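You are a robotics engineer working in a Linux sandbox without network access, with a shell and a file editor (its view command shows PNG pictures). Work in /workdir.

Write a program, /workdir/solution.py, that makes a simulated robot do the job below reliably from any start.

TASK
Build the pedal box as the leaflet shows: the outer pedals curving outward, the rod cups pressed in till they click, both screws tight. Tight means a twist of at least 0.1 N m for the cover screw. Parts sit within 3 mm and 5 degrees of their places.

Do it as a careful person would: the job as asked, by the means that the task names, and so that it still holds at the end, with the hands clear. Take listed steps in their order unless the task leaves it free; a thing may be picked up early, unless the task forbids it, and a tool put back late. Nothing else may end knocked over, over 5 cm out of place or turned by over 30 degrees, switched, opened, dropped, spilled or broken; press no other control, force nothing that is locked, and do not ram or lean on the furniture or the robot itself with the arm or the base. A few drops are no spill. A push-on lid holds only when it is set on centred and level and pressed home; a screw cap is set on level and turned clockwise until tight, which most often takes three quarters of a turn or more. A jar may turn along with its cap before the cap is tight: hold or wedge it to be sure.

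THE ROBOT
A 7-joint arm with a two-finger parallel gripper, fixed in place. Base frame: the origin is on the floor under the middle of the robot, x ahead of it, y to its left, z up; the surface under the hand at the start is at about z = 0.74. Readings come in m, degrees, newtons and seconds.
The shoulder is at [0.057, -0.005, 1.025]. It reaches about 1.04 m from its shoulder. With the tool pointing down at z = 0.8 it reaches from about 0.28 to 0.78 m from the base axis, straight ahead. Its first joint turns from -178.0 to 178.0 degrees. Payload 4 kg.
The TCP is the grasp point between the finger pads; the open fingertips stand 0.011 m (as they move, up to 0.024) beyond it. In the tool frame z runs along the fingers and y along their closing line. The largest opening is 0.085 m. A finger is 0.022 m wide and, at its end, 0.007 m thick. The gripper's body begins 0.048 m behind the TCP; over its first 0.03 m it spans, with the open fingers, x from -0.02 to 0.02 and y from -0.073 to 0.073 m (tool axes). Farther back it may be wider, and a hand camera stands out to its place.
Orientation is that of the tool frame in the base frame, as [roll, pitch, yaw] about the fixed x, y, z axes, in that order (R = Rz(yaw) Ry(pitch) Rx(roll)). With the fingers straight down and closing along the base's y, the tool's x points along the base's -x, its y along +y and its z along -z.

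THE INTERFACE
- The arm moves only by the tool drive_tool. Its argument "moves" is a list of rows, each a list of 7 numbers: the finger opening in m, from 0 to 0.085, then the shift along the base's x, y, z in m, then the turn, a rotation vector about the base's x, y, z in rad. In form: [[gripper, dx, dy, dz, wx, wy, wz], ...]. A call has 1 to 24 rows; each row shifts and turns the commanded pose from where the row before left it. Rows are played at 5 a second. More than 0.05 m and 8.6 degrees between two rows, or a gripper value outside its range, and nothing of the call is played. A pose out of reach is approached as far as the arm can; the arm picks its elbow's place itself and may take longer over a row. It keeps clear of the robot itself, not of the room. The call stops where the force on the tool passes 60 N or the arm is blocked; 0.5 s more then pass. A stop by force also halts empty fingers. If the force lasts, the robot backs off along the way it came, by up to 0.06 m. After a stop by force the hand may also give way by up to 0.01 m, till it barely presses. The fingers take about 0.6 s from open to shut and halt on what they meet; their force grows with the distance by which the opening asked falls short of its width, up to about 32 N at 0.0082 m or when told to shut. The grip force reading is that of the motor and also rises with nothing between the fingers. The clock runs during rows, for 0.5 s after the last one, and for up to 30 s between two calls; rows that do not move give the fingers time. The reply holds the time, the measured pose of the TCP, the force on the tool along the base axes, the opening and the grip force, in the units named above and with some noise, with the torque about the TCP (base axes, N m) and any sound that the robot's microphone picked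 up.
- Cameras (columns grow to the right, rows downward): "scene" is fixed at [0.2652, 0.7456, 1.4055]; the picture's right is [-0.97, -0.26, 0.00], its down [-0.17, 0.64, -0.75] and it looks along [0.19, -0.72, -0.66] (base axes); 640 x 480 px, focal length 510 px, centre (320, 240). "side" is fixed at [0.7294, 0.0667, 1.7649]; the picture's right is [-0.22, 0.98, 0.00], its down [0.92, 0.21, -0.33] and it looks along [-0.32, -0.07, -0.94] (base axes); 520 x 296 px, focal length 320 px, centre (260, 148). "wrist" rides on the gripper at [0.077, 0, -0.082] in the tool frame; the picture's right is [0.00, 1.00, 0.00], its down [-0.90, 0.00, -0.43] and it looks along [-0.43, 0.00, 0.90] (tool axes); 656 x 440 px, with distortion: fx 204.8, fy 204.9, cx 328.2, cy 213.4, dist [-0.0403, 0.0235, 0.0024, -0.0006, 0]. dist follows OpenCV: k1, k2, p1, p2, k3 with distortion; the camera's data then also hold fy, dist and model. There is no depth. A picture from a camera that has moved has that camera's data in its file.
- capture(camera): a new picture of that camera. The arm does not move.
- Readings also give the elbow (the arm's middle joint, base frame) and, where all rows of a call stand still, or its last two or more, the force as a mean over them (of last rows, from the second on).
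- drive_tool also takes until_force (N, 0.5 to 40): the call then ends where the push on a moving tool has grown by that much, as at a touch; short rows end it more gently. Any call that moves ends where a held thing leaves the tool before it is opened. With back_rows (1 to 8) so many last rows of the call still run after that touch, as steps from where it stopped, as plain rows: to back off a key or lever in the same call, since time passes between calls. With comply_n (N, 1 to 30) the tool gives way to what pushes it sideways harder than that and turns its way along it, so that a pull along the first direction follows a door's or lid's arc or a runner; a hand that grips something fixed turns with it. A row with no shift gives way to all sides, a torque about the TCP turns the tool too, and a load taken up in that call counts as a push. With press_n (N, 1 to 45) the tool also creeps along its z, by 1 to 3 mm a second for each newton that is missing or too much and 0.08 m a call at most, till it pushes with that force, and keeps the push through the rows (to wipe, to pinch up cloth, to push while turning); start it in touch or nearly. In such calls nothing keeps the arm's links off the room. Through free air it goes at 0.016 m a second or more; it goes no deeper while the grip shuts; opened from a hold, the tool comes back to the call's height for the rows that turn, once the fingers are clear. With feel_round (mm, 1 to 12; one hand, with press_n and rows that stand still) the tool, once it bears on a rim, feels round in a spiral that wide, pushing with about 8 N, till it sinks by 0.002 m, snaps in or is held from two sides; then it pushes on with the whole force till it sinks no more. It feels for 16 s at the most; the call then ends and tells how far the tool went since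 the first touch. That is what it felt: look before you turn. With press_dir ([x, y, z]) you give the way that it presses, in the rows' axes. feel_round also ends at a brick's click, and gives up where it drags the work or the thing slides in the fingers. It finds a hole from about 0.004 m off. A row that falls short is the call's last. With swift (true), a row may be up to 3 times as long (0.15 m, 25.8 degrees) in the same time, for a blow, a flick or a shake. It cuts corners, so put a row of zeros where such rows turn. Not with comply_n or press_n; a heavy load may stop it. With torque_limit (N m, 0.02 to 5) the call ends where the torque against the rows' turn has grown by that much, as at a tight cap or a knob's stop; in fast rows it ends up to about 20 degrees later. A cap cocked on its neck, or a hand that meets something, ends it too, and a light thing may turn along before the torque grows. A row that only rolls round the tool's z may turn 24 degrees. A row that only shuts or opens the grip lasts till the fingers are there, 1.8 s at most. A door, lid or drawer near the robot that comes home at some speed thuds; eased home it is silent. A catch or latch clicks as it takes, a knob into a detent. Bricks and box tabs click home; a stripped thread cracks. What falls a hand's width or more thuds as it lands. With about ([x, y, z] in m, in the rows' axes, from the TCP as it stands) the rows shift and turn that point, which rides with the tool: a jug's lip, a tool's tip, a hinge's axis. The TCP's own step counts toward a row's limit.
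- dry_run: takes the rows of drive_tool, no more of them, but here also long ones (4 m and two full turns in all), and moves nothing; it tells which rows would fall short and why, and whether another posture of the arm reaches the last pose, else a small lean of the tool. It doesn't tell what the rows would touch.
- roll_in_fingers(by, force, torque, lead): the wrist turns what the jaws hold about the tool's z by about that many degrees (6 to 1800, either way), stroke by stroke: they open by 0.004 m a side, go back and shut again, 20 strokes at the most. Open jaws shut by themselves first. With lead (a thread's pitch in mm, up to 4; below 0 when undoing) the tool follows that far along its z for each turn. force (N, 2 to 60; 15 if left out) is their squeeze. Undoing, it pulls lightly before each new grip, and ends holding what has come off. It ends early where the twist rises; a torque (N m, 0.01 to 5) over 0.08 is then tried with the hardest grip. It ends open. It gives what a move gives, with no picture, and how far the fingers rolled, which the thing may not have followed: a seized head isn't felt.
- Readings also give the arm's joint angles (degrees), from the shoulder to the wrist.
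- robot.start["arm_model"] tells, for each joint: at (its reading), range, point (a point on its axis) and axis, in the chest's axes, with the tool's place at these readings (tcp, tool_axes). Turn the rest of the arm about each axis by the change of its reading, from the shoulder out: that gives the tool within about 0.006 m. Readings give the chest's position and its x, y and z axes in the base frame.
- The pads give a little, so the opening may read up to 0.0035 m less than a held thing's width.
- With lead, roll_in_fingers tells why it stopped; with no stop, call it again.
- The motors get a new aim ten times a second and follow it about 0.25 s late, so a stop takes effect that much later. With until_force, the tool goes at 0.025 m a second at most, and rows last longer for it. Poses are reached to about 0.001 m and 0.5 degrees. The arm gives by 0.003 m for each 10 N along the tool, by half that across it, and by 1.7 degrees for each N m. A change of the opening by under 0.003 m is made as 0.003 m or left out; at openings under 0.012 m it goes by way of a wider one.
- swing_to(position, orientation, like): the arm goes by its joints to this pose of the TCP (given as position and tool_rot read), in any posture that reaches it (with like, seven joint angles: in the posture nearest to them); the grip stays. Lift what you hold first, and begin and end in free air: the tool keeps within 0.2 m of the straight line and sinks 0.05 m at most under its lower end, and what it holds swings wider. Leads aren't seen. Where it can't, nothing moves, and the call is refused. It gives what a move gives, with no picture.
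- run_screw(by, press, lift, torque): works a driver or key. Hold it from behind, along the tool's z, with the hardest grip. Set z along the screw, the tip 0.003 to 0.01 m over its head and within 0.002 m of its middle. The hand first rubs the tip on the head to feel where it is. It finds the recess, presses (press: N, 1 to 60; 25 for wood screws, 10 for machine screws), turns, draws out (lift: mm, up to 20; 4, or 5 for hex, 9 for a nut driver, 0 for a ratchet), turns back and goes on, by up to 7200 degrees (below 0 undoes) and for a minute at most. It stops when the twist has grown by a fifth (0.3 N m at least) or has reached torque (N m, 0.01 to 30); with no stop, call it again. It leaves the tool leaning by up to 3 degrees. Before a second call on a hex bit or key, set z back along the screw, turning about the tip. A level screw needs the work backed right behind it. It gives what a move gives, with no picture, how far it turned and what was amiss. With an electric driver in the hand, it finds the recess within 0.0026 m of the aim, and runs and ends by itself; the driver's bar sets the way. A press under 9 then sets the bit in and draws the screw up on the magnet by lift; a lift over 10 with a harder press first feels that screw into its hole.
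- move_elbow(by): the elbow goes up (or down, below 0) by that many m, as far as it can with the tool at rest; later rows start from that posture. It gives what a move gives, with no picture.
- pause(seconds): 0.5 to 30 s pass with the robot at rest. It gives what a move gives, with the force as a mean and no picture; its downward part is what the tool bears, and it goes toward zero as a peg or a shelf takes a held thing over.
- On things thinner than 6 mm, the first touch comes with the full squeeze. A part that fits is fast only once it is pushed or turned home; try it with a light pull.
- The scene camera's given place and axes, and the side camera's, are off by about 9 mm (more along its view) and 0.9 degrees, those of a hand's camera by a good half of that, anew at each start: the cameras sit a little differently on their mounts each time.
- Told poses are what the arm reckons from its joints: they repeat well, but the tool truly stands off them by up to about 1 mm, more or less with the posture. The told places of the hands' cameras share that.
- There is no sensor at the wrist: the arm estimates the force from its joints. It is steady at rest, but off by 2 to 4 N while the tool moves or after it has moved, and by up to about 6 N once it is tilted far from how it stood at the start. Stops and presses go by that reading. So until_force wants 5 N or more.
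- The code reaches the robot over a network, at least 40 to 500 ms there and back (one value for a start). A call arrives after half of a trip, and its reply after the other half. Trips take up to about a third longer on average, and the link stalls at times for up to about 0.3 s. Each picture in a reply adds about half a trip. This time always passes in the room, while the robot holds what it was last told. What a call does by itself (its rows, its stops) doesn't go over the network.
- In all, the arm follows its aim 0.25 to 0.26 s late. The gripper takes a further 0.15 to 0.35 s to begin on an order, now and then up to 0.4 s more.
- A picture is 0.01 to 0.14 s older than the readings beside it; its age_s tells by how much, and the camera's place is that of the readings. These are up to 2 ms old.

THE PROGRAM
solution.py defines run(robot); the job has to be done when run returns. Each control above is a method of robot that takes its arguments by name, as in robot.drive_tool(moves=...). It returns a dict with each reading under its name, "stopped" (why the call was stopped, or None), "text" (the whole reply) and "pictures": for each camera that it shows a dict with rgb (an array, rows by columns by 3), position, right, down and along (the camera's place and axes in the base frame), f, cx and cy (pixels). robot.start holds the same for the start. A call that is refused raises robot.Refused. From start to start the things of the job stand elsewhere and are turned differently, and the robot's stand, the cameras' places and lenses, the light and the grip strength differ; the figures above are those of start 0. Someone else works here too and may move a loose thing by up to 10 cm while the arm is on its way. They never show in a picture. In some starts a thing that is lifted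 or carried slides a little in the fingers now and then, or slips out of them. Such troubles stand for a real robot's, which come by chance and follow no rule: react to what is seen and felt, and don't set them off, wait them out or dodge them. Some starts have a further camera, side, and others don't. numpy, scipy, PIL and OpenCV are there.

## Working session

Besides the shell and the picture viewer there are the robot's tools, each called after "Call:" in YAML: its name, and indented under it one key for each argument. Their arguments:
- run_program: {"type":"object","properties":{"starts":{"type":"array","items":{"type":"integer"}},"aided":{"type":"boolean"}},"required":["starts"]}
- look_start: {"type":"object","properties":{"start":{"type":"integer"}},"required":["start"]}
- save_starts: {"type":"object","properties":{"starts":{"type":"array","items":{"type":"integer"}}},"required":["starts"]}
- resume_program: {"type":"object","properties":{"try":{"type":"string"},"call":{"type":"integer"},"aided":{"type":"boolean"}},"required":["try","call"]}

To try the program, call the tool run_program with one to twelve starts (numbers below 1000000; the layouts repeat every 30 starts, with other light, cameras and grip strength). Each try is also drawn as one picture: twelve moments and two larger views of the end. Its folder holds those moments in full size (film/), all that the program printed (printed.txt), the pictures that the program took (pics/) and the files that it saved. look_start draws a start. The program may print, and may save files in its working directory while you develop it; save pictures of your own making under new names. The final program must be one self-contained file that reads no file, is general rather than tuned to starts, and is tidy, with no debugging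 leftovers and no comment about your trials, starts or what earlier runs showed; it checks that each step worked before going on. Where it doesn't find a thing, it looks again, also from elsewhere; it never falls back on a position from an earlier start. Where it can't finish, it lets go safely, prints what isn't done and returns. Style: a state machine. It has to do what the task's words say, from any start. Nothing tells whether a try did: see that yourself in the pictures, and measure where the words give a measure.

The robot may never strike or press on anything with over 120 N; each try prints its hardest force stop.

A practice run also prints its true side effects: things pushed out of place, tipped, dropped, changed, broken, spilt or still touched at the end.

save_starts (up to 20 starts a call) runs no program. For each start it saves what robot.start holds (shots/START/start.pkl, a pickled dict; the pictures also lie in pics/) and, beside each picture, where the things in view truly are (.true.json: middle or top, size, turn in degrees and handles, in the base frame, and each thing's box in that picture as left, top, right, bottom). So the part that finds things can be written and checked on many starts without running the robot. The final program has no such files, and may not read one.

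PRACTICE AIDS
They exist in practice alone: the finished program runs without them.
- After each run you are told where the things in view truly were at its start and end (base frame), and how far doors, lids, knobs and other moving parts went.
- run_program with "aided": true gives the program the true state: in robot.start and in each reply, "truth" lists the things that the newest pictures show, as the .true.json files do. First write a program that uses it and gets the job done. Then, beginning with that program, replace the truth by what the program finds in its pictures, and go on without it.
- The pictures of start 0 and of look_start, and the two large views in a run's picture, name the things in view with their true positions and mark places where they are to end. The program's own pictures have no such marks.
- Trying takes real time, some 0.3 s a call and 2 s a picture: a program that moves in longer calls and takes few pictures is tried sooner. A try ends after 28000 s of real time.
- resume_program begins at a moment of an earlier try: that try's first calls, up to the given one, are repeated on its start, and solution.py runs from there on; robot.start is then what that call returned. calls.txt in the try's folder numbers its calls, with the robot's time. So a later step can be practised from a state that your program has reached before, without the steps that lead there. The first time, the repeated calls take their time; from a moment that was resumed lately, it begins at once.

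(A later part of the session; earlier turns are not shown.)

```bash
cd /workdir/dev; cat m6_plan.py
```

```text
# ---------------------------------------------------------------- planning

MARGINS = (0, 2, 4, 8, 14)
CRAMPING = (math.inf, 14, 5, 2, 0.6, 0)
CRUISE = 0.075
FLATTEST = -0.55
TIP_GAP = 0.0007
RELEASE = 0.005
GAPS = ((0.005, 0), (0.0025, 1.5))
SLANT_PRICE, REPEAT_PRICE = 7, 4
NOTCH, QUARTER, LONGEST_STROKE = 10, 9, 11
OVERHANG = 15
OVER_BOX = pose((0, 0, 0.14))


@lru_cache(maxsize=None)
def hand_points(opening_mm):
    return hand_shape(opening_mm).cloud(lambda p: 0.0025 if p[2] > -0.02 else 0.005 if p[2] > -0.09 else 0.014)


class Room:
    """Heights of the clutter and of a scene, widened by each of the MARGINS (mm)."""

    def __init__(self, scene, clutter):
        heights = relief(scene, 0.001)
        heights = np.maximum(heights, cv2.resize(clutter, heights.shape[::-1], interpolation=cv2.INTER_NEAREST))
        widened = [cv2.dilate(heights, disc(margin)) for margin in MARGINS]
        self.levels = np.stack([h + (h > 0) * np.float32(margin / 3000) for h, margin in zip(widened, MARGINS)], axis=-1)

    def gaps(self, points):
        """How far points are above what lies under them, for each margin."""
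        cells = np.clip(((points[..., :2] - CORNER) * 1000 + 0.5).astype(int), 0, np.array(self.levels.shape[:2]) - 1)
        return points[..., 2:] - TABLE - self.levels[cells[..., 0], cells[..., 1]]

    def rise(self, points):
        """How far points have to rise to travel freely."""
        return max(TABLE + CRUISE - points[:, 2].min(), 0.012 - self.gaps(points)[:, -1].min())

    def cramping(self, T, opening):
        """A price for how near the hand comes to anything; its body has to keep farther off than its fingers."""
        points = hand_points(round(opening * 1000))
        gaps, fingers = self.gaps(apply(T, points)), points[:, 2] > -0.06
        clear = (gaps[fingers].min(axis=0) > 0).sum(), (gaps[~fingers].min(axis=0) > 0.004).sum()
        return CRAMPING[max(0, min(clear[0], clear[1] - (clear[1] < len(MARGINS))))]

    def above(self, T, points):
        """The pose straight over T from which the tool's `points` travel freely."""
        return shifted(T, max(0, self.rise(apply(T, points))) * Z)


@dataclass
class Goal:
    """A pose for a thing, the lowest that the fingertips may come there, and a price."""
    T: np.ndarray
    floor: float
    price: float = 0


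@dataclass
class Grip:
    """Tool axes to close on a thing with, its pose and width in the pads, the points they should cover, and a price."""
    R: np.ndarray
    held: np.ndarray
    width: float
    contacts: np.ndarray
    price: float


@dataclass
class Move:
    """A way to carry a thing: the tool's pose and opening to take it, its pose in the tool, and where it goes."""
    thing: Thing
    grip: Grip
    grasp: np.ndarray
    opening: float
    hold: np.ndarray
    goal: np.ndarray
    goals: list
    taking: float
    cost: float

    @property
    def reading(self):
        """The range of openings at which the fingers hold the thing."""
        return self.thing.kind.reading if self.grip.width == self.thing.kind.width else (0.003, self.grip.width + 0.002)


def seat_goals(kind, T):
    """The poses in which a thing fills the seat T."""
    return [Goal(T @ pose(R=rot(Z, yaw)), T[2, 3] + kind.floor) for yaw in range(0, 360, 15 if kind.round else 180 if kind is COVER else 360)]


def lying_goals(T, price=0):
    """A pose on the table, and its twin for a round thing that lies on its other side."""
    return [Goal(T @ pose(R=rot(Z, spin)), TABLE + TIP_GAP / 2, price) for spin in (0, 180)]


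def feet_zone(box, margin):
    """The cells under the feet of the fitted pedals."""
    local = apply(inv(box.T), bench_grid(CELL, TABLE))
    return (np.abs(local[..., 0]) < 0.1 + margin) & (local[..., 1] < 0) & (local[..., 1] > -0.15 - margin)


class Planner:
    """Finds ways to take one thing and to set it down."""

    def __init__(self, world, arm, thing):
        self.world, self.arm, self.thing, self.kind = world, arm, thing, thing.kind
        self.room = Room(world.scene(thing), world.clutter)

    def strain(self, T, *openings):
        """A price for having the hand at T."""
        posture = T[2, 2] < FLATTEST and self.arm.posture(shifted(T, CRUISE * Z), T)
        return posture[0] + max(self.room.cramping(T, opening) for opening in openings) if posture else math.inf

    def square_grips(self, T):
        """Grips that close squarely on the thing at T."""
        kind, rolls, across = self.kind, self.kind.rolls, 0 * X
        if not kind.round:
            across = T[:3, :3] @ kind.across
            yaws = heading(across) + np.array([-90, 90])
        elif abs(T[2, 2]) > 0.9:
            yaws, rolls = range(0, 360, 15), [0]
        else:
            yaws = heading(T[:3, 2]) + np.array([0, 180])
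        for roll, yaw in itertools.product(rolls, yaws):
            tilt = rot(level(yaw), roll + math.degrees(math.asin(across[2])) * np.sign(across @ level(yaw + 90)))
            held = self.squared(T, tilt @ level(yaw + 90))
            for lean in kind.leans:
                yield Grip(tilt @ hand_axes(yaw, lean), held, kind.width, apply(held, kind.contacts), abs(roll) / 2)

    def slanted_grips(self, T):
        """Grips from any other side on a small lying thing, which may turn in them; they only serve to shift it."""
        held, shape = self.squared(T, level(heading(T[:3, 2]) + 90)), self.kind.shape
        body, corners = apply(held, shape.solids[0].corners), apply(held, shape.corners)
        for yaw in heading(T[:3, 2]) + np.setdiff1d(np.arange(15, 360, 15), [180]):
            closing = level(yaw + 90)
            contacts = np.array([body[reach > reach.max() - 0.001].mean(axis=0) for reach in (body @ closing, -body @ closing)])
            width = 2 * np.abs((corners - contacts.mean(axis=0)) @ closing).max()
            for lean in self.kind.leans:
                yield Grip(hand_axes(yaw, lean), held, width, contacts, SLANT_PRICE + 200 * (width - self.kind.width))

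    def squared(self, T, closing):
        """The thing's pose once pads that close along `closing` have lined it up."""
        if self.kind.round:
            x = unit(np.cross(closing, T[:3, 2]))
            R = np.array([x, closing, np.cross(x, closing)]).T
        else:
            across = T[:3, :3] @ self.kind.across
            R = Rotation.from_rotvec(np.cross(across, closing * np.sign(across @ closing))).as_matrix() @ T[:3, :3]
        middle = self.kind.contacts.mean(axis=0)
        return pose(apply(T, middle) - R @ middle, R)

    def seat_pads(self, grip, opening, goal):
        """Where the TCP should be for the pads to cover two of the contacts best; and a price."""
        R, tip, middle = grip.R, fingertip(self.kind.width), grip.contacts.mean(axis=0)
        x, z = (v.ravel() for v in np.meshgrid(np.arange(-0.014, 0.0141, 0.001), np.arange(tip - 0.02, tip + 0.003, 0.0005)))
        places, local = middle - np.outer(x, R[:, 0]) - np.outer(z, R[:, 2]), (grip.contacts - middle) @ R
        depth = np.sort(np.minimum(0.011 - np.abs(local[:, :1] + x), tip - z - local[:, 2:]), axis=0)[-2]
        tips = np.array([(u, side * (opening / 2 + v), tip) for u in (-0.011, 0, 0.011) for v in (0, 0.0075) for side in (-1, 1)]) @ R.T
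        up = (goal.T @ inv(grip.held))[2]
        fair = (depth > 0.0012) & (places[:, 2] + tips[:, 2].min() > TABLE + TIP_GAP)
        fair &= places @ up[:3] + up[3] + (tips @ up[:3]).min() > goal.floor
        if not fair.any():
            return middle, math.inf
        price = (np.maximum(0, 0.006 - depth) ** 2 * 1.2e5 + np.abs(x) * 20 + (tip - z) * 10)[fair]
        clear = (self.room.gaps(places[fair] + tips[:, None]) > TIP_GAP).all(axis=0).sum(axis=1)
        k = np.argmin(price + np.array(CRAMPING)[clear])
        return places[fair][k], price[k] if clear[k] else math.inf

    def repeats(self, grip):
        """How often much the same grip has been tried at this place."""
        return sum((T[:3, :3] * grip.R).sum() > 2.6 and math.dist(T[:3, 3], grip.contacts[0]) < 0.03 for T in self.world.grasps)

    def best(self, T, goals, ends=None):
        """The cheapest Move from T to one of the goals, or None. A dict of `ends` is shared by quick searches, which
        try plain grips only."""
        if not goals:
            return None
        quick, best, least = ends is not None, None, math.inf
        ends, ups, grips = ends if quick else {}, np.array([goal.T[2, :3] for goal in goals]), self.square_grips(T)
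        if self.kind is FELT and abs(T[2, 2]) < 0.9:
            grips = itertools.chain(grips, self.square_grips(T @ FELT_FLIPPED))
        if self.kind not in LARGE and abs(T[2, 2]) < 0.9 and abs(ups[0, 2]) < 0.9:
            grips = itertools.chain(grips, self.slanted_grips(T))
        for grip, (gap, fee) in itertools.product(grips, GAPS):
            price = grip.price + fee + REPEAT_PRICE * max(0, self.repeats(grip) - 1)
            opening, slopes = grip.width + 2 * gap, ups @ grip.held[:3, :3].T @ grip.R[:, 2]
            if price >= least or quick and price or slopes.min() > FLATTEST:
                continue
            place, shallow = self.seat_pads(grip, opening, goals[slopes.argmin()])
            grasp, taking = pose(place, grip.R), price + shallow
            if taking >= least or (taking := taking + self.strain(grasp, opening, self.kind.width)) >= least:
                continue
            hold = inv(grasp) @ grip.held
            key = (hold.round(3) + 0).tobytes()
            if key not in ends:
                ends[key] = self.end(hold, grip.width, goals)
            placing, goal = ends[key]
            if taking + placing < least:
                least = taking + placing
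                best = Move(self.thing, grip, grasp, opening, hold, goal, goals, taking, least)
        return best

    def end(self, hold, width, goals):
        """The cheapest of the goals' poses for a thing that is held so, with its price."""
        least, choice = math.inf, None
        for goal in sorted(goals, key=lambda goal: goal.price):
            tool = goal.T @ inv(hold)
            price = goal.price + 3 * max(0, tool[2, 2] + 0.95) + 10 * max(0, tool[2, 2] + 0.8) * (tool[2, 0] < 0)
            if price < least and (price := price + self.strain(tool, width + RELEASE, self.kind.width)) < least:
                least, choice = price, goal.T
        if self.kind is DRIVER and choice is not None and choice[2, 2] > 0.9:
            least += sum(self.strokes(screw.T[:3, 3], hold)[1] for screw in self.world.all(SCREW))
        return least, choice

    def strokes(self, tip, hold):
        """Two clockwise turns of the upright driver, each as its first axes, the posture there and its degrees; and a
        price. The arm makes them with joints to spare, and between them they pass every angle of a cross recess."""
        kinematics, turns = self.arm.kinematics, [rot(Z, -yaw) for yaw in range(0, 360, NOTCH)]
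        q = np.zeros((len(turns), 3, 7))
        for row, R in zip(q, turns):
            tool = pose(tip, R) @ inv(hold)
            postures = kinematics.postures(tool, np.radians([-12, 0, 12]))
            if postures is not None and self.room.cramping(tool, self.kind.width) < CRAMPING[2]:
                row[:] = postures
        spare, q = np.minimum(kinematics.spare(q), q[..., 5] - 22).min(axis=1), q[:, 1]
        spare = np.minimum(spare, np.roll(spare, -1)) * (np.abs(q - np.roll(q, -1, axis=0)).max(axis=1) < 40)
        runs = []
        for k in range(len(turns)):
            ahead = np.roll(spare, -k)[:LONGEST_STROKE]
            length = int(np.cumprod(ahead > 6).sum())
            runs.append((length + ahead[:length].min(initial=30) / 40, {(k + i) % QUARTER for i in range(length)},
                         (turns[k], q[k], length * NOTCH)))
        first = max(runs, key=lambda run: run[0])
        second = max(runs, key=lambda run: run[0] + 10 * len(run[1] - first[1]))
        return [first[2], second[2]], (LONGEST_STROKE + 1 - first[0]) / 2 + 8 * (QUARTER - len(first[1] | second[1]))

    def dragging(self):
        """The poses between which the shut fingertips, pressed on top of the thing, slide it toward free room; or None."""
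        world, thing = self.world, self.thing
        cloud, spot = apply(thing.T, thing.shape.cloud(lambda _: 0.004)), apply(thing.T, self.kind.contacts.mean(axis=0))
        spot[2] = cloud[np.linalg.norm((cloud - spot)[:, :2], axis=1) < 0.011, 2].max()
        space = ndimage.distance_transform_edt(~(world.footprint(0, thing) | (world.clutter > 0) | world.beyond)) * CELL

        def blocked(shift):
            return max((self.room.gaps(cloud + share * shift)[:, 0] < -0.003).sum() for share in (0.25, 0.5, 0.75, 1))

        def room_at(shift):
            return sample(space, (spot + shift - (*CORNER, 0))[None, 1::-1] / CELL)[0]

        shifts = [length * level(yaw) for length in (0.02, 0.035, 0.05) for yaw in range(0, 360, 20)]
        for shift in sorted(shifts, key=room_at, reverse=True):
            if room_at(shift) > room_at(0 * Z) and blocked(shift) <= blocked(0 * Z):
                starts = [pose(spot - R @ (-0.008 * np.sign(round(R[2, 0], 2)), 0, fingertip(0)), R)
                          for R in (hand_axes(yaw, lean) for lean in (0, -12, 12) for yaw in range(0, 360, 15))]
                prices = [self.strain(T, 0) + self.strain(shifted(T, shift), 0) + 10 * abs(T[2, 0]) for T in starts]
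                if min(prices) < math.inf:
                    return starts[np.argmin(prices)], shifted(starts[np.argmin(prices)], shift)
        return None

    def parking(self):
        """The cheapest Move to a free place. A felt that cannot be stood up from where it lies is laid elsewhere."""
        move = self.best(self.thing.T, self.sites(self.kind.rest))
        return self.best(self.thing.T, self.sites(FELT_LYING)) if self.kind is FELT and not move else move

    def sites(self, rest):
        """Goals at `rest` on the bare table, clear of the pedals' feet, from which the thing can go on to its seat."""
        world, kind = self.world, self.kind
        small = kind not in LARGE
        beyond = ndimage.binary_erosion(world.beyond, disc(OVERHANG), border_value=1) if kind is COVER else world.beyond
        taken = world.footprint(0, self.thing) | (world.clutter > 0) | beyond | feet_zone(world.one(BOX), 0.01 * small)
        rim = int(2 * kind.shape.radius / CELL) + 4
        space = ndimage.distance_transform_edt(np.pad(~taken, rim)) * CELL
        outline = apply(rest, kind.shape.cloud(lambda _: 0.012))[:, :2]
        outline = np.unique((outline / 0.008).round(), axis=0) * 0.008
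        cells = np.argwhere(~taken[::4, ::4]) * 4
        places = CORNER + cells * CELL
        penalty = 0.03 * np.linalg.norm(places - self.thing.T[:2, 3], axis=1) + 0.3 * np.maximum(0, np.linalg.norm(places, axis=1) - 0.7)
        goals = []
        for yaw in range(0, 360, 20 if small else 10):
            offsets = (outline @ rot(Z, yaw)[:2, :2].T / CELL).round().astype(int) + rim
            gaps = space[cells[:, :1] + offsets[:, 0], cells[:, 1:] + offsets[:, 1]].min(axis=1)
            scores = np.where(gaps > 0.007, np.minimum(gaps, 0.04 if small else 0.025) - penalty, -np.inf)
            for _ in range(4):
                k = scores.argmax()
                if np.isfinite(scores[k]):
                    goals.append(lying_goals(flat_pose(*places[k], yaw) @ rest, 100 * (0.04 - scores[k]))[0])
                    scores[np.linalg.norm(places - places[k], axis=1) < 0.07] = -np.inf
        if rest[2, 2] > 0.9:
            return goals
        seats, ends = seat_goals(kind, world.one(BOX).T @ OVER_BOX), {}
        if kind is FELT:
            seats = [Goal(seat.T, TABLE) for seat in seats]
        return [turned for goal in goals if (onward := self.best(goal.T, seats, ends))
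                for turned in lying_goals(goal.T, goal.price + onward.cost)]
```

```bash
cd /workdir/dev; cat m9_job.py; cat m7_arm.py
```

```text
# ---------------------------------------------------------------- the job as a state machine

PATIENCE = 60
FEET_MARGINS = {CUP: 0.028, SCREW: 0.028, **dict.fromkeys((COVER, *PEDALS), 0.006)}


def cheapest(moves):
    return min(filter(None, moves), key=lambda move: move.cost, default=None)


class Job:
    """Each state does one step and gives the next state. Any trouble leads to `recover`."""

    def __init__(self, robot):
        self.arm, self.world = Arm(robot), World()
        self.hand = Hand(self.arm, self.world)
        self.surveys, self.stuck = 0, []

    def run(self):
        """Go from state to state, till the job is done or too many of them in a row have brought it no further."""
        state, furthest, effort = self.survey, 0, 0
        while state:
            try:
                state = state()
            except Exception as trouble:
                print(f"{state.__name__}: {trouble}")
                state = self.recover
            done = sum(bool(thing.base) + thing.run_down + thing.tight for thing in self.world.things)
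            furthest, effort = max(furthest, done), 0 if done > furthest else effort + 1
            if state and effort > PATIENCE:
                state = self.give_up

    def steps(self):
        """The states for the steps that are not done, in the leaflet's order, each with what it leaves to do."""
        world, screws = self.world, [screw for screw in self.world.all(SCREW) if screw.base]

        def open_seats(*kinds):
            return sum(COUNTS[kind] for kind in kinds) - len(world.all(*kinds)) + len(world.loose(*kinds))

        steps = [(self.fit_felt, open_seats(FELT), "felts to fit"), (self.fit_pedal, open_seats(*PEDALS), "pedals to fit"),
                 (self.fit_cup, open_seats(CUP), "rod cups to press in"), (self.fit_cover, open_seats(COVER), "cover to put on"),
                 (self.run_down, sum(not screw.run_down for screw in screws), "screws to run down"),
                 (self.fit_screw, open_seats(SCREW), "screws to set in"),
                 (self.tighten, sum(not screw.tight for screw in screws), "screws to tighten"),
                 (self.return_driver, int(self.driver_is_away()), "screwdriver to put back")]
        return [(state, f"{count} {words}") for state, count, words in steps if count]

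    def driver_is_away(self):
        home = self.world.homes.get(DRIVER)
        return home is not None and (bool(self.hand.load) or not any(
            np.linalg.norm(driver.middle - apply(home, DRIVER.shape.middle)) < 0.025 and driver.T[:3, 2] @ home[:3, 2] > 0.96
            for driver in self.world.all(DRIVER)))

    def next_step(self):
        steps = self.steps()
        return steps[0][0] if steps else self.finish

    def survey(self):
        """Find everything; where something is missing, look once more from other places before going on."""
        for _ in range(2):
            self.world.take_stock(self.hand.survey(0.025 * bool(self.surveys) * level(137 * self.surveys)))
            self.surveys += 1
            if not self.world.missing():
                break
        return self.next_step

    def recover(self):
        if self.hand.holds():
            self.hand.put_back()
        self.hand.lift()
        return self.survey

    def give_up(self):
        """Set down what is held, or at least let go of it, and tell what is left to do."""
        for action in (self.hand.put_back, self.hand.let_go):
                if self.hand.holds():
                    action()
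            self.hand.lift()
        print("Not done: " + ", ".join(words for _, words in self.steps()))

    def finish(self):
        print("The pedal box is built.")

    def fit_felt(self):
        box = self.world.one(BOX)
        seat = next(seat for seat in FELT_SEATS if not self.world.seated(box, seat))
        return self.supply([(felt, box, seat) for felt in self.world.loose(FELT)])

    def fit_pedal(self):
        """First clear the place of the feet and what lies on the pedals."""
        world, box = self.world, self.world.one(BOX)
        pedals = world.loose(*PEDALS)
        in_way = [thing for kind, margin in FEET_MARGINS.items() for thing in world.within(feet_zone(box, margin), kind)]
        riding = [cup for cup in world.loose(CUP) if world.around(cup, 1, *PEDALS)
                  and (cup.middle[2] > TABLE + 0.0115 or 0.3 < abs(cup.T[2, 2]) < 0.9)]
        if move := self.parking([thing for thing in in_way + riding if thing not in pedals]):
            return self.park(move)
        if len(in_way) == 1 and in_way[0] in pedals:
            pedals = in_way
        elif in_way:
            return self.park(self.parking(in_way) or self.parking(self.neighbours(in_way)), in_way)
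        return self.supply([(pedal, box, PEDAL_SEATS[PEDALS.index(pedal.kind)]) for pedal in pedals])

    def fit_cup(self):
        pedal = next(pedal for pedal in self.world.all(*PEDALS) if not self.world.seated(pedal, CUP_SEAT))
        return self.supply([(cup, pedal, CUP_SEAT) for cup in self.world.loose(CUP)])

    def fit_cover(self):
        return self.supply([(self.world.one(COVER), self.world.one(BOX), COVER_SEAT)])

    def fit_screw(self):
        cover = self.world.one(COVER)
        seat = next(seat for seat in SCREW_SEATS if not self.world.seated(cover, seat))
        return self.supply([(screw, cover, seat) for screw in self.world.loose(SCREW)])

    def run_down(self):
        self.hand.run_down(next(screw for screw in self.world.all(SCREW) if screw.base and not screw.run_down))
        return self.next_step

    def tighten(self):
        screw, driver = next(screw for screw in self.world.all(SCREW) if not screw.tight), self.world.one(DRIVER)
        if self.hand.load:
            self.hand.tighten(screw)
            return self.next_step
        move = not driver.perch and Planner(self.world, self.arm, driver).best(driver.T, seat_goals(DRIVER, screw.T))
        if not move or move.cost > 20:
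            detour = self.parking([driver])
            if not move or detour and detour.cost < move.cost - 6:
                return self.park(detour, [driver])
        self.hand.take(move)
        return self.next_step

    def return_driver(self):
        driver, load = self.world.one(DRIVER), self.hand.load
        planner, goals = Planner(self.world, self.arm, driver), lying_goals(self.world.homes[DRIVER])
        if not load:
            return self.park(planner.best(driver.T, goals), [driver])
        _, goal = planner.end(load.hold, DRIVER.width, goals)
        self.hand.put_down(load.grip.held if goal is None else goal)
        return self.next_step

    def supply(self, choices):
        """Set one of the things into its seat, or else bring one to a place from which that can be done. What has
        fallen onto other things is cleared away first."""
        if detour := self.parking([thing for thing in self.world.loose(*PARTS) if thing.perch]):
            return self.park(detour)
        things = [thing for thing, _, _ in choices]
        if not things:
            raise Trouble("not seen: " + ", ".join(self.world.missing()))
        move = cheapest(Planner(self.world, self.arm, thing).best(
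            thing.T, seat_goals(thing.kind, shifted(base.T @ seat, ENTRIES[thing.kind][2] * Z))) for thing, base, seat in choices)
        if not move or move.taking > 7:
            detour = self.parking(things)
            if detour and (not move or detour.taking < move.taking - 4):
                return self.park(detour)
        if not move:
            return self.park(self.parking(self.neighbours(things)), things)
        _, base, seat = choices[things.index(move.thing)]
        self.build_in(move, base, seat)
        return self.next_step

    def neighbours(self, things):
        return list({id(other): other for thing in things for other in self.world.around(thing, 20, *PARTS)}.values())

    def parking(self, things):
        """The cheapest Move of one of the things to a free place."""
        return cheapest(Planner(self.world, self.arm, thing).parking() for thing in things)

    def park(self, move, things=()):
        """Carry a move out. Without one, the `things` are stuck."""
        if not move:
            self.stuck = things
            return self.nudge
        if self.hand.take(move):
            self.hand.put_down(self.hand.load.goal)
        return self.next_step

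    def nudge(self):
        """Tip over or slide away one of the things for which no grip was found."""
        standing = [thing for thing in self.stuck if thing.kind is SCREW and thing.T[2, 2] < -0.9]
        if standing:
            self.hand.tip_over(standing[0])
        elif not any(self.hand.drag(thing) for thing in self.stuck):
            raise Trouble("no way to grip the next part was found")
        return self.survey

    def build_in(self, move, base, seat):
        planned = base.T
        if self.hand.take(move):
            self.hand.put_in(base, seat, planned)


def run(robot):
    Job(robot).run()


# ---------------------------------------------------------------- moving the arm

class Arm:
    """The robot's moves and its latest readings."""

    def __init__(self, robot):
        self.robot, self.kinematics, self.camera = robot, Kinematics(robot.start), Camera()
        self.snaps, self.dropped = 0, False
        self.note(robot.start)
        self.grip = min(self.opening, 0.085)

    def note(self, reply):
        self.reply = reply
        self.snaps += "snap" in reply["text"]
        self.dropped |= "left the tool" in reply["text"]
        self.T = pose(reply["position"], Rotation.from_euler("xyz", reply["tool_rot"], degrees=True).as_matrix())
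        self.joints, self.opening = np.array(reply["joint angles"]), reply["gripper_width"]

    def posture(self, *poses):
        return self.kinematics.best(self.joints, *poses)

    def look(self):
        self.note(self.robot.pause(seconds=0.5))
        return View(self.camera, self.robot.capture(camera="wrist")["pictures"]["wrist"], self.T, self.opening)

    def drive(self, steps, **options):
        """Play rows of shifts and turns; tells whether all of them were played."""
        rows = [[self.grip, *map(float, step)] for step in steps]
        for k in range(0, len(rows), 24):
            self.note(self.robot.drive_tool(moves=rows[k:k + 24], **options))
            if self.reply["stopped"] or "out of reach" in self.reply["text"]:
                return False
        return True

    def move(self, T, step=0.025, **options):
        """Go straight to a pose; tells whether nothing stopped the tool."""
        way = np.r_[T[:3, 3] - self.T[:3, 3], turn_between(self.T, T)]
        count = math.ceil(max(np.linalg.norm(way[:3]) / step, np.linalg.norm(way[3:]) / 0.1, 1e-3))
        return self.drive([way / count] * count, **options)

    def settle(self, T):
        """Go carefully to a pose in free air, and trim what is left over."""
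        for _ in range(3):
            way = np.linalg.norm(T[:3, 3] - self.T[:3, 3])
            if way < 0.0003 and np.linalg.norm(turn_between(self.T, T)) < 0.003:
                return
            if not (self.move(T, 0.005, until_force=9) if way > 0.002 else self.move(T)):
                raise Trouble(f"the hand was stopped short of its aim ({self.reply['stopped'] or 'out of reach'})")

        self.grip, self.dropped = opening, False
        self.drive(np.zeros((2, 6)))

    def press(self, force):
        """Push straight down for a moment."""
        self.drive(np.zeros((8, 6)), press_n=force, press_dir=[0, 0, -1])

    def roll(self, degrees):
        """Roll what stands between the fingers clockwise; tells how far they rolled and whether that ended early."""
        self.note(self.robot.roll_in_fingers(by=degrees, force=15, torque=0.12, lead=0.3))
        return self.reply.get("fingers rolled", 0), bool(self.reply["stopped"])

    def twist(self, degrees, tip, torque):
        """Press down and turn clockwise about the upright through a point, for at most one call; tells how far, and
        whether the twist rose by `torque`."""
        self.press(12)
        before = self.T
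        self.drive([[0, 0, 0, 0, 0, -math.radians(3)]] * min(24, math.ceil(degrees / 3)), about=(tip - self.T[:3, 3]).tolist(),
                   press_n=12, press_dir=[0, 0, -1], torque_limit=torque)
        return math.degrees(turn_between(self.T, before)[2]), "torque" in (self.reply["stopped"] or "")

    def swing(self, T, joints):
        angles = Rotation.from_matrix(T[:3, :3]).as_euler("xyz", degrees=True)
        try:
            self.note(self.robot.swing_to(position=T[:3, 3].tolist(), orientation=angles.tolist(), like=joints.tolist()))
        except self.robot.Refused:
            self.move(T)
        if self.reply["stopped"] or np.linalg.norm(self.T[:3, 3] - T[:3, 3]) > 0.02:
            raise Trouble(f"the arm was stopped on its way ({self.reply['stopped'] or 'out of reach'})")

    def travel(self, T, joints, room, points):
        """Swing to a pose by the joints, raising the shoulder as far as it takes to keep `points` of the tool clear.
        Where that is not enough, begin and end higher up."""
        def route(lift, step):
            up = np.eye(7)[1] * lift
            corners = [self.joints, self.joints - up, joints - up, joints]
            return np.concatenate([np.linspace(a, b, math.ceil(np.abs(b - a).max() / step) + 1)[1:]
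                                   for a, b in zip(corners, corners[1:])] + [[joints]])

        def shortfall(lift):
            _, _, places, axes = self.kinematics.forward(route(lift, 4))
            return max(room.rise(points @ R.T + place) for place, R in zip(places, axes))

        lift = next((lift for lift in (0, 4, 8, 14, 22, 32, 45) if shortfall(lift) < 0.009), None)
        if lift is None:
            higher = shifted(T, 0.04 * Z)
            posture = self.kinematics.best(joints, higher, pull=1 / 30)
            if not posture or self.T[2, 3] > TABLE + 0.4 or not self.move(shifted(self.T, 0.04 * Z)):
                raise Trouble("the arm has no clear way")
            self.travel(higher, posture[1], room, points)
            return self.swing(T, joints)
        stations = route(lift, 50)[:-2]
        for q, place, R in zip(stations, *self.kinematics.forward(stations)[2:]):
            self.swing(pose(place, R), q)
        self.swing(T, joints)
```

```bash
cd /workdir/dev; cat m8_hand.py
```

```text
# ---------------------------------------------------------------- handling things

LOOKOUTS = [(0.44, 0.46, 270, 0), (0.50, 0.30, 270, 25), (0.40, 0.12, 270, -10), (0.52, -0.05, 270, 0),
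            (0.46, -0.2, 180, -10), (0.46, 0.03, 180, -10), (0.46, 0.26, 180, -10), (0.46, 0.48, 190, -10),
            (0.66, 0.46, 190, -20), (0.70, 0.24, 180, -20), (0.72, 0.02, 180, -20), (0.70, -0.2, 170, -20),
            (0.50, -0.14, 90, 30), (0.42, 0.1, 90, 0), (0.52, 0.32, 90, 0), (0.52, 0.08, 150, -45)]
EYE = np.array([0.077, 0, -0.082])
SIGHTS = np.array([rot(Y, ahead) @ rot(X, aside) @ Z for ahead in (-22, -8, 6) for aside in (-38, -20, 0, 20, 38)])
JUST_TAKEN = (0.002, 0.0003, 0.0007, 0.01, 0.04, 0.01)
CARRIED = (0.001, 0.0003, 0.001, 0.01, 0.04, 0.01)
SETTLED = (0.002, 0.002, 0.001, 0.02, 0.02, 0.03)
UPRIGHT = (0.0007, 0.0007, 0.003, 0.02, 0.02, 0)
SLOTTED = (0.002, 0.0003, 0.0002, 0, 0, 0.02)
CENTRED = (0.001, 0.001, 0, 0, 0, 0)
PROBES = [0 * X] + [0.0013 * level(a) for a in (0, 180, 90, 270)] + [0.0023 * level(a) for a in (45, 225, 135, 315, 0, 180, 90, 270)]
# Heights over a seat (m): where a part is sure to be clear of it, where it counts as in, and where it is let go.
ENTRIES = {FELT: (0.008, 0.002, 0), CUP: (0.012, 0.0065, 0), SCREW: (0.017, 0.005, 0.0105), COVER: (0.016, 0.0065, 0),
           **dict.fromkeys(PEDALS, (0.031, 0.008, 0))}
STANDING = 0.005
RECESS = 0.0025
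TIGHT, TIGHTEST = 0.4, 0.85


def find_tip(view, T):
    """Where a view shows the black tip of the driver, which is about at T, before the bare table."""
    tip, steps = T[:3, 3], np.arange(-0.018, 0.0181, 0.00025)
    ray = unit(tip - view.eye)
    across = unit(np.cross(T[:3, 2], ray))
    along = np.cross(ray, across)
    patch = sample(view.tones, view.project(tip + steps[:, None, None] * along + steps[:, None] * across))[..., 1]
    darkest, table = (patch + (np.hypot(steps[:, None], steps) > 0.016)).argmin(), np.median(patch)
    labels, _ = ndimage.label(patch < (patch.flat[darkest] + table) / 2)
    cells = np.argwhere(labels == labels.flat[darkest])
    if len(cells) < 100 or cells[:, 0].min() == 0 or patch.flat[darkest] > 0.8 * table:
        raise Trouble("the screwdriver's tip is not to be seen")
    end = cells[:, 0].min()
    return tip + (steps[end] - 0.0004) * along + steps[cells[cells[:, 0] < end + 16, 1]].mean() * across


class Hand:
    """Looks at things, takes them and sets them down, keeping the world up to date."""

    def __init__(self, arm, world):
        self.arm, self.world = arm, world
        self.load = None

    @property
    def room(self):
        return Room(self.world.scene(self.load and self.load.thing), self.world.clutter)

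    @property
    def points(self):
        """The hand and its load, in the tool's frame."""
        points = hand_points(round(max(self.arm.opening, 0.01) * 1000))
        return np.r_[points, apply(self.load.hold, self.load.thing.shape.cloud(lambda _: 0.01))] if self.load else points

    def holds(self):
        """Tell whether there is a load; one that has left the fingers has to be found anew."""
        if self.load and (self.arm.dropped or self.arm.opening < self.load.reading[0]):
            self.world.things.remove(self.load.thing)
            self.load = None
        return bool(self.load)

    def check_load(self):
        if (load := self.load) and not self.holds():
            raise Trouble(f"the {load.thing.kind.name} has slipped out of the fingers")

    def lift(self):
        top = self.room.above(self.arm.T, self.points)
        self.arm.move(top, 0.012)
        self.check_load()

    def hover(self, T, like=None):
        """Go to the place straight over T from which the hand travels freely, in a posture `like` the given angles."""
        room, points = self.room, self.points
        if room.rise(apply(self.arm.T, points)) > 0.002:
            self.lift()
        top = room.above(T, points)
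        posture = self.arm.posture(top, T) if like is None else self.arm.kinematics.best(like, top, T, pull=1 / 30)
        if not posture:
            raise Trouble("a place is out of reach")
        self.arm.travel(top, posture[1], room, points)
        self.check_load()

    def look(self):
        view = self.arm.look()
        self.check_load()
        return view

    def stands(self, place, R):
        """Triples of a line of sight, a pose with the axes R and a worth, for close views of a place past hand and load."""
        room, points, stands = self.room, self.points, []
        hidden = np.isfinite(trace([(self.load.thing.shape, self.load.hold)] if self.load else [], EYE, SIGHTS)[0])
        for ray in SIGHTS[~hidden] @ R.T:
            for distance in np.arange(0.11, 0.4, 0.015) if ray[2] < -0.55 else ():
                T = pose(place - distance * ray - R @ EYE, R)
                if room.rise(apply(T, points)) <= 0:
                    if posture := self.arm.posture(T):
                        covered = room.gaps(place - np.outer(np.arange(0.022, 0.1, 0.004), ray))[:, 0].min() < 0
                        stands.append((ray, T, (0.3 if covered else 1) * ray[2] ** 2 / distance / (2 + posture[0])))
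                    break
        return stands

    def look_round(self, place, R, count):
        """Close views of a place from different sides, with the tool's axes R where those give a choice."""
        stands = []
        for axes in (R, *(hand_axes(heading(place) + yaw) for yaw in (180, 90, 270))):
            stands += self.stands(place, axes) if len(stands) < 3 else []
        chosen = []
        while stands and len(chosen) < count:
            chosen.append(max(stands, key=lambda stand: stand[2] * min([0.6] + [np.linalg.norm(stand[0] - other[0]) for other in chosen])))
        views = []
        for _, T, _ in chosen:
            self.hover(T)
            views.append(self.look())
        if not views:
            raise Trouble("a place cannot be looked at")
        return views

    def survey(self, shift):
        """Views of the whole bench, the first from where the hand is."""
        views = [self.look()] if self.world.things else []
        room, points = Room(self.world.scene(), np.maximum(self.world.clutter, 0.1)), hand_points(85)
        self.arm.move(room.above(self.arm.T, points))
        self.arm.set_grip(0.085)
        for x, y, yaw, lean in LOOKOUTS:
            R = hand_axes(yaw, lean)
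            T = room.above(pose((x, y, 1.02) + shift - R @ EYE, R), points)
            if posture := self.arm.posture(T):
                self.arm.travel(T, posture[1], room, points)
                views.append(self.look())
        return views

    def inspect(self, thing, R):
        """Look closely at a loose thing and at the large parts round it."""
        views = self.look_round(thing.middle, R, 3)
        for other in self.world.around(thing, 25, BOX, COVER, *PEDALS):
            self.world.refit(other, views, other.slack)
        if not self.world.confirm(thing, views):
            raise Trouble(f"the {thing.kind.name} is not where it was seen")

    def tip_over(self, screw):
        """Lay a screw that stands on its head down with a nudge of the fingertips."""
        self.inspect(screw, hand_axes(heading(screw.middle) + 180))
        planner, place = Planner(self.world, self.arm, screw), screw.middle + (0.004 + fingertip(0)) * Z
        ways = [[pose(place + step * level(yaw), hand_axes(yaw)) for step in (-0.019, 0.004, 0.02)] for yaw in range(0, 360, 30)]
        prices = [sum(planner.strain(T, 0) for T in way) for way in ways]
        if min(prices) == math.inf:
            raise Trouble("a screw stands on its head where the hand cannot get at it")
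        start, end, _ = ways[np.argmin(prices)]
        self.arm.set_grip(0)
        self.hover(start)
        self.arm.settle(start)
        self.arm.settle(end)
        self.lift()

    def drag(self, thing):
        """Slide a thing toward free room; tells whether there was a way."""
        way = Planner(self.world, self.arm, thing).dragging()
        if way:
            self.inspect(thing, way[0][:3, :3])
            way = Planner(self.world, self.arm, thing).dragging()
        if way:
            start, end = way
            self.arm.set_grip(0)
            self.hover(start)
            self.arm.settle(shifted(start, 0.008 * Z))
            self.lower(start, 0.004)
            self.arm.move(shifted(self.arm.T, end[:3, 3] - start[:3, 3]), 0.003, press_n=8, press_dir=[0, 0, -1])
            self.arm.move(shifted(self.arm.T, 0.012 * Z), 0.002)
            self.lift()
        return bool(way)

    def take(self, move):
        """Look closely at a thing, grip it and lift it; unless it turns out to lie so that the move will not do."""
        arm, world, thing = self.arm, self.world, move.thing
        world.grasps.append(move.grasp)
        self.inspect(thing, move.grasp[:3, :3])
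        planned, move = move, Planner(world, arm, thing).best(thing.T, move.goals)
        if not move or move.taking > planned.taking + 10:
            return False
        arm.set_grip(move.opening)
        self.hover(move.grasp)
        arm.settle(move.grasp)
        arm.set_grip(0)
        if not move.reading[0] < arm.opening < move.reading[1]:
            arm.set_grip(move.opening)
            raise Trouble(f"the fingers did not close on the {thing.kind.name}")
        self.load = move
        world.homes.setdefault(thing.kind, move.grip.held)
        self.lift()
        self.study_load(self.look(), JUST_TAKEN)
        return True

    def study_load(self, view, slack):
        """Correct how the load sits in the fingers; a large change has to explain the picture clearly better."""
        load, side = self.load, unit(view.tool[:3, 1] * (1, 1, 0))
        thing, axes = load.thing, np.array([np.cross(side, Z), side, Z]).T
        thing.T = view.tool @ load.hold
        others = self.world.scene(thing)
        before = fit([view], thing.shape, thing.T, np.zeros(6), others, reaches=(2,))[1] or 0
        T, support = fit([view], thing.shape, thing.T, slack, others, axes)
        change = np.linalg.norm(apply(T, thing.shape.middle) - thing.middle)
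        if (support or 0) > max(0.35, before + 0.2 * (change > 0.0012)):
            thing.T, load.hold = T, inv(view.tool) @ T

    def let_go(self):
        load, self.load = self.load, None
        load.thing.T = self.arm.T @ load.hold
        self.arm.set_grip(load.grip.width + RELEASE)
        self.lift()

    def lower(self, tool, beyond):
        """Go down to a pose, or at most `beyond` it, till two touches agree; gives how high over it the tool ended."""
        heights = [math.inf]
        while len(heights) < 6:
            free = self.arm.move(shifted(tool, -beyond * Z), 0.002, until_force=6)
            self.check_load()
            heights.append(self.arm.T[2, 3] - tool[2, 3])
            if free or heights[-1] < 0.001 or heights[-2] - heights[-1] < 0.0007:
                break
        return heights[-1]

    def put_down(self, goal):
        """Lay the load on the table."""
        load = self.load
        self.hover(goal @ inv(load.hold))
        self.study_load(self.look(), CARRIED)
        tool = goal @ inv(load.hold)
        self.arm.settle(shifted(tool, 0.006 * Z))
        self.lower(tool, 0.002)
        self.let_go()
        load.thing.T = goal
        if goal is not load.grip.held:
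            load.thing.perch = 0

    def put_back(self):
        """Return the load to where it was taken from."""
        self.lift()
        self.put_down(self.load.grip.held)

    def find_box(self, place, R):
        """Look at a place on the box, and correct the box's pose and the load's."""
        load = self.load
        for axes in (R, hand_axes(heading(place) + 180)):
            views = self.look_round(place, axes, 2)
            if load:
                self.study_load(views[-1], CARRIED)
                views = [view.without(load.thing.shape, view.tool @ load.hold) for view in views]
            if self.world.refit(self.world.one(BOX), views, without=[load.thing] if load else []):
                return views
        raise Trouble("the box is not where it was seen")

    def entries(self, aim, spread, clear, home, beyond):
        """Lower the load from `clear` over a pose, and over places that the matrix `spread` lays round it; yields the
        tool's pose for each place at which it comes down to within `home`."""
        arm = self.arm
        for probe in PROBES:
            tool = shifted(aim @ inv(self.load.hold), spread @ probe)
            arm.settle(shifted(tool, clear * Z))
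            height = self.lower(tool, beyond)
            if height < home:
                yield tool
            clear = max(clear, height + 0.004)
            arm.move(shifted(arm.T, (tool[2, 3] + clear - arm.T[2, 3]) * Z))

    def put_in(self, base, seat, planned):
        """Set the load into a seat; `planned` is the pose of the base for which its goal was chosen."""
        load, thing = self.load, self.load.thing
        clear, home, _ = ENTRIES[thing.kind]
        goal = inv(planned) @ load.goal
        views = self.find_box((base.T @ seat)[:3, 3], (base.T @ goal @ inv(load.hold))[:3, :3])
        if base.base:
            base.own = base.seat if thing.kind is CUP else base.own
            self.world.refit(base, views, SLOTTED if thing.kind is CUP else SETTLED, without=[thing])
        self.hover(base.T @ goal @ inv(load.hold))
        self.study_load(self.look(), CARRIED)
        entries = self.entries(base.T @ goal, base.T[:3, :3], clear, home, 0.003 * (thing.kind is not SCREW))
        if not any(thing.kind is not CUP or self.click(tool) for tool in entries):
            raise Trouble(f"the {thing.kind.name} does not go into its seat")
        self.let_go()
        thing.build_in(base, seat, base.T @ pose(seat[:3, 3] + STANDING * (thing.kind is SCREW) * Z, goal[:3, :3]))
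        self.check_seat(base if thing.kind is CUP else thing, 0.003)

    def click(self, tool):
        """Press the load down, harder each time as long as it sinks in, till it is heard to snap."""
        snaps = self.arm.snaps
        self.arm.press(10)
        for force in (18, 22, 26):
            self.arm.press(force)
            if self.arm.snaps > snaps or self.arm.T[2, 3] > tool[2, 3] + 0.003:
                break
        return self.arm.snaps > snaps

    def check_seat(self, thing, within):
        """Look whether a part that was built in is where it is meant to be."""
        world, meant, screw = self.world, thing.own, thing.kind is SCREW
        for count, axes in ((2, self.arm.T[:3, :3]), (4, hand_axes(heading(thing.middle) + 180))):
            views = self.look_round(thing.middle, axes, count)
            world.refit(world.one(BOX), views, without=[thing])
            if (not (screw and world.toppled(thing, views)) and world.refit(thing, views, UPRIGHT if screw else SETTLED, 0.3)
                    and np.linalg.norm(thing.own[:3, 3] - meant[:3, 3]) < within):
                return
            thing.own = meant
        raise self.doubt(thing, f"the {thing.kind.name} does not sit in its seat")

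    def doubt(self, thing, words):
        self.world.doubt(thing)
        return Trouble(words)

    def run_down(self, screw):
        """Roll a standing screw in between the fingertips, till its head is down on the cover."""
        arm, R = self.arm, hand_axes(heading(screw.middle) + 180)
        arm.set_grip(0.02)
        self.world.refit(screw.base, self.find_box(screw.T[:3, 3], R), SETTLED)
        station = pose(apply(screw.base.T, screw.seat[:3, 3]) + fingertip(0.02) * Z, R)
        self.hover(station)
        arm.settle(shifted(station, 0.012 * Z))
        cover = self.lower(station, 0.003)
        if abs(cover) > 0.003:
            raise self.doubt(screw, "the fingertips do not come down on the cover beside the screw")
        rolled = 0
        for _ in range(6):
            arm.settle(pose(station[:3, 3] + (cover + 0.001) * Z, hand_axes(heading(arm.T[:3, 1]) - 90)))
            more, stopped = arm.roll(720)
            arm.set_grip(0.02)
            rolled += more
            if stopped and (rolled > 1400 or more < 90):
                break
        self.lift()
        screw.own = screw.seat
        self.check_seat(screw, 0.0018)
        screw.run_down = True

    def tighten(self, screw):
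        """Set the driver into a screw's recess, and turn it stroke by stroke till the twist rises."""
        load = self.load
        strokes, _ = Planner(self.world, self.arm, load.thing).strokes(screw.T[:3, 3], load.hold)
        for home, (R, joints, degrees) in itertools.product((0.001, 0.001, 0.0003, 0.004), strokes):
            screw.own, axes = screw.seat, R @ load.hold[:3, :3].T
            self.world.refit(screw.base, self.find_box(screw.T[:3, 3], axes), SETTLED)
            self.sight_tip(pose(screw.T[:3, 3], R), joints)
            self.gauge(pose(screw.T[:3, 3] + 0.011 * level(heading(axes[:, 1])), R), joints)
            view = self.look()
            self.world.refit(screw, [view.without(DRIVER.shape, view.tool @ load.hold)], CENTRED, without=[load.thing])
            self.arm.move(shifted(self.arm.T, 0.01 * Z))
            entries = self.entries(pose(screw.T[:3, 3] + RECESS * Z, R), 1.2 * rot(Z, heading(axes[:, 0])), 0.007, home, 0.003)
            if next(entries, None) is not None:
                screw.tight = self.wrench(degrees)
                self.draw_out()
            if screw.tight:
                return self.lift()
        raise self.doubt(screw, "a screw does not come tight")

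    def sight_tip(self, T, joints):
        """Hold the driver as at T, but over the nearest bare piece of table, and see on which ray its tip lies."""
        world, load = self.world, self.load
        ray = T[:3, 3] - apply(T @ inv(load.hold), EYE)
        space = ndimage.distance_transform_edt(~(world.footprint(0, load.thing) | (world.clutter > 0) | world.beyond))
        tips = bench_grid(CELL, TABLE + CRUISE / 2)[::8, ::8][space[::8, ::8] * CELL > 0.06] + ray * CRUISE / 2 / ray[2]
        for tip in tips[np.argsort(np.linalg.norm(tips - T[:3, 3], axis=1))]:
            if self.arm.posture(tool := pose(tip, T[:3, :3]) @ inv(load.hold)):
                self.hover(tool, joints)
                view = self.look()
                return self.place_tip(apply(inv(view.tool), find_tip(view, view.tool @ load.hold)))

    def gauge(self, place, joints):
        """Touch a place on the cover with the driver's tip, to learn how far along its ray the tip is."""
        arm, load = self.arm, self.load
        tool, ray = place @ inv(load.hold), load.hold[:3, 3] - EYE
        self.hover(tool, joints)
        arm.settle(shifted(tool, 0.012 * Z))
        longer = self.lower(tool, 0.007)
        if abs(longer) > 0.006:
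            raise Trouble("the screwdriver has shifted in the fingers")
        self.place_tip(load.hold[:3, 3] - ray * longer / (tool[2, :3] @ ray))

    def place_tip(self, tip):
        """Take the driver's tip to be at a place in the tool's frame, with the handle still between the pads."""
        hold = self.load.hold
        shaft = unit(apply(hold, DRIVER.contacts.mean(axis=0)) - tip)
        self.load.hold = pose(tip, Rotation.from_rotvec(np.cross(hold[:3, 2], shaft)).as_matrix() @ hold[:3, :3])

    def wrench(self, degrees):
        """Turn the driver by up to so many degrees. Where the twist stops it twice at the same angle, give it a last,
        harder turn; tells whether it came to that."""
        was_stopped = False
        while degrees > 6 or was_stopped and degrees > -6:
            turned, stopped = self.arm.twist(max(degrees, 15), self.tip, TIGHT)
            self.check_load()
            if stopped and was_stopped and turned < 12:
                self.arm.twist(15, self.tip, TIGHTEST)
                return True
            if stopped:
                self.slacken()
            was_stopped, degrees = stopped, degrees - max(turned, 3)
        return False

    @property
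    def tip(self):
        return (self.arm.T @ self.load.hold)[:3, 3]

    def slacken(self):
        """Take the twist off the driver."""
        self.arm.move(pose(self.tip, rot(Z, 3)) @ pose(-self.tip) @ self.arm.T)

    def draw_out(self):
        for _ in range(4):
            self.slacken()
            if self.arm.move(shifted(self.arm.T, 0.012 * Z), 0.002, until_force=8):
                return
```

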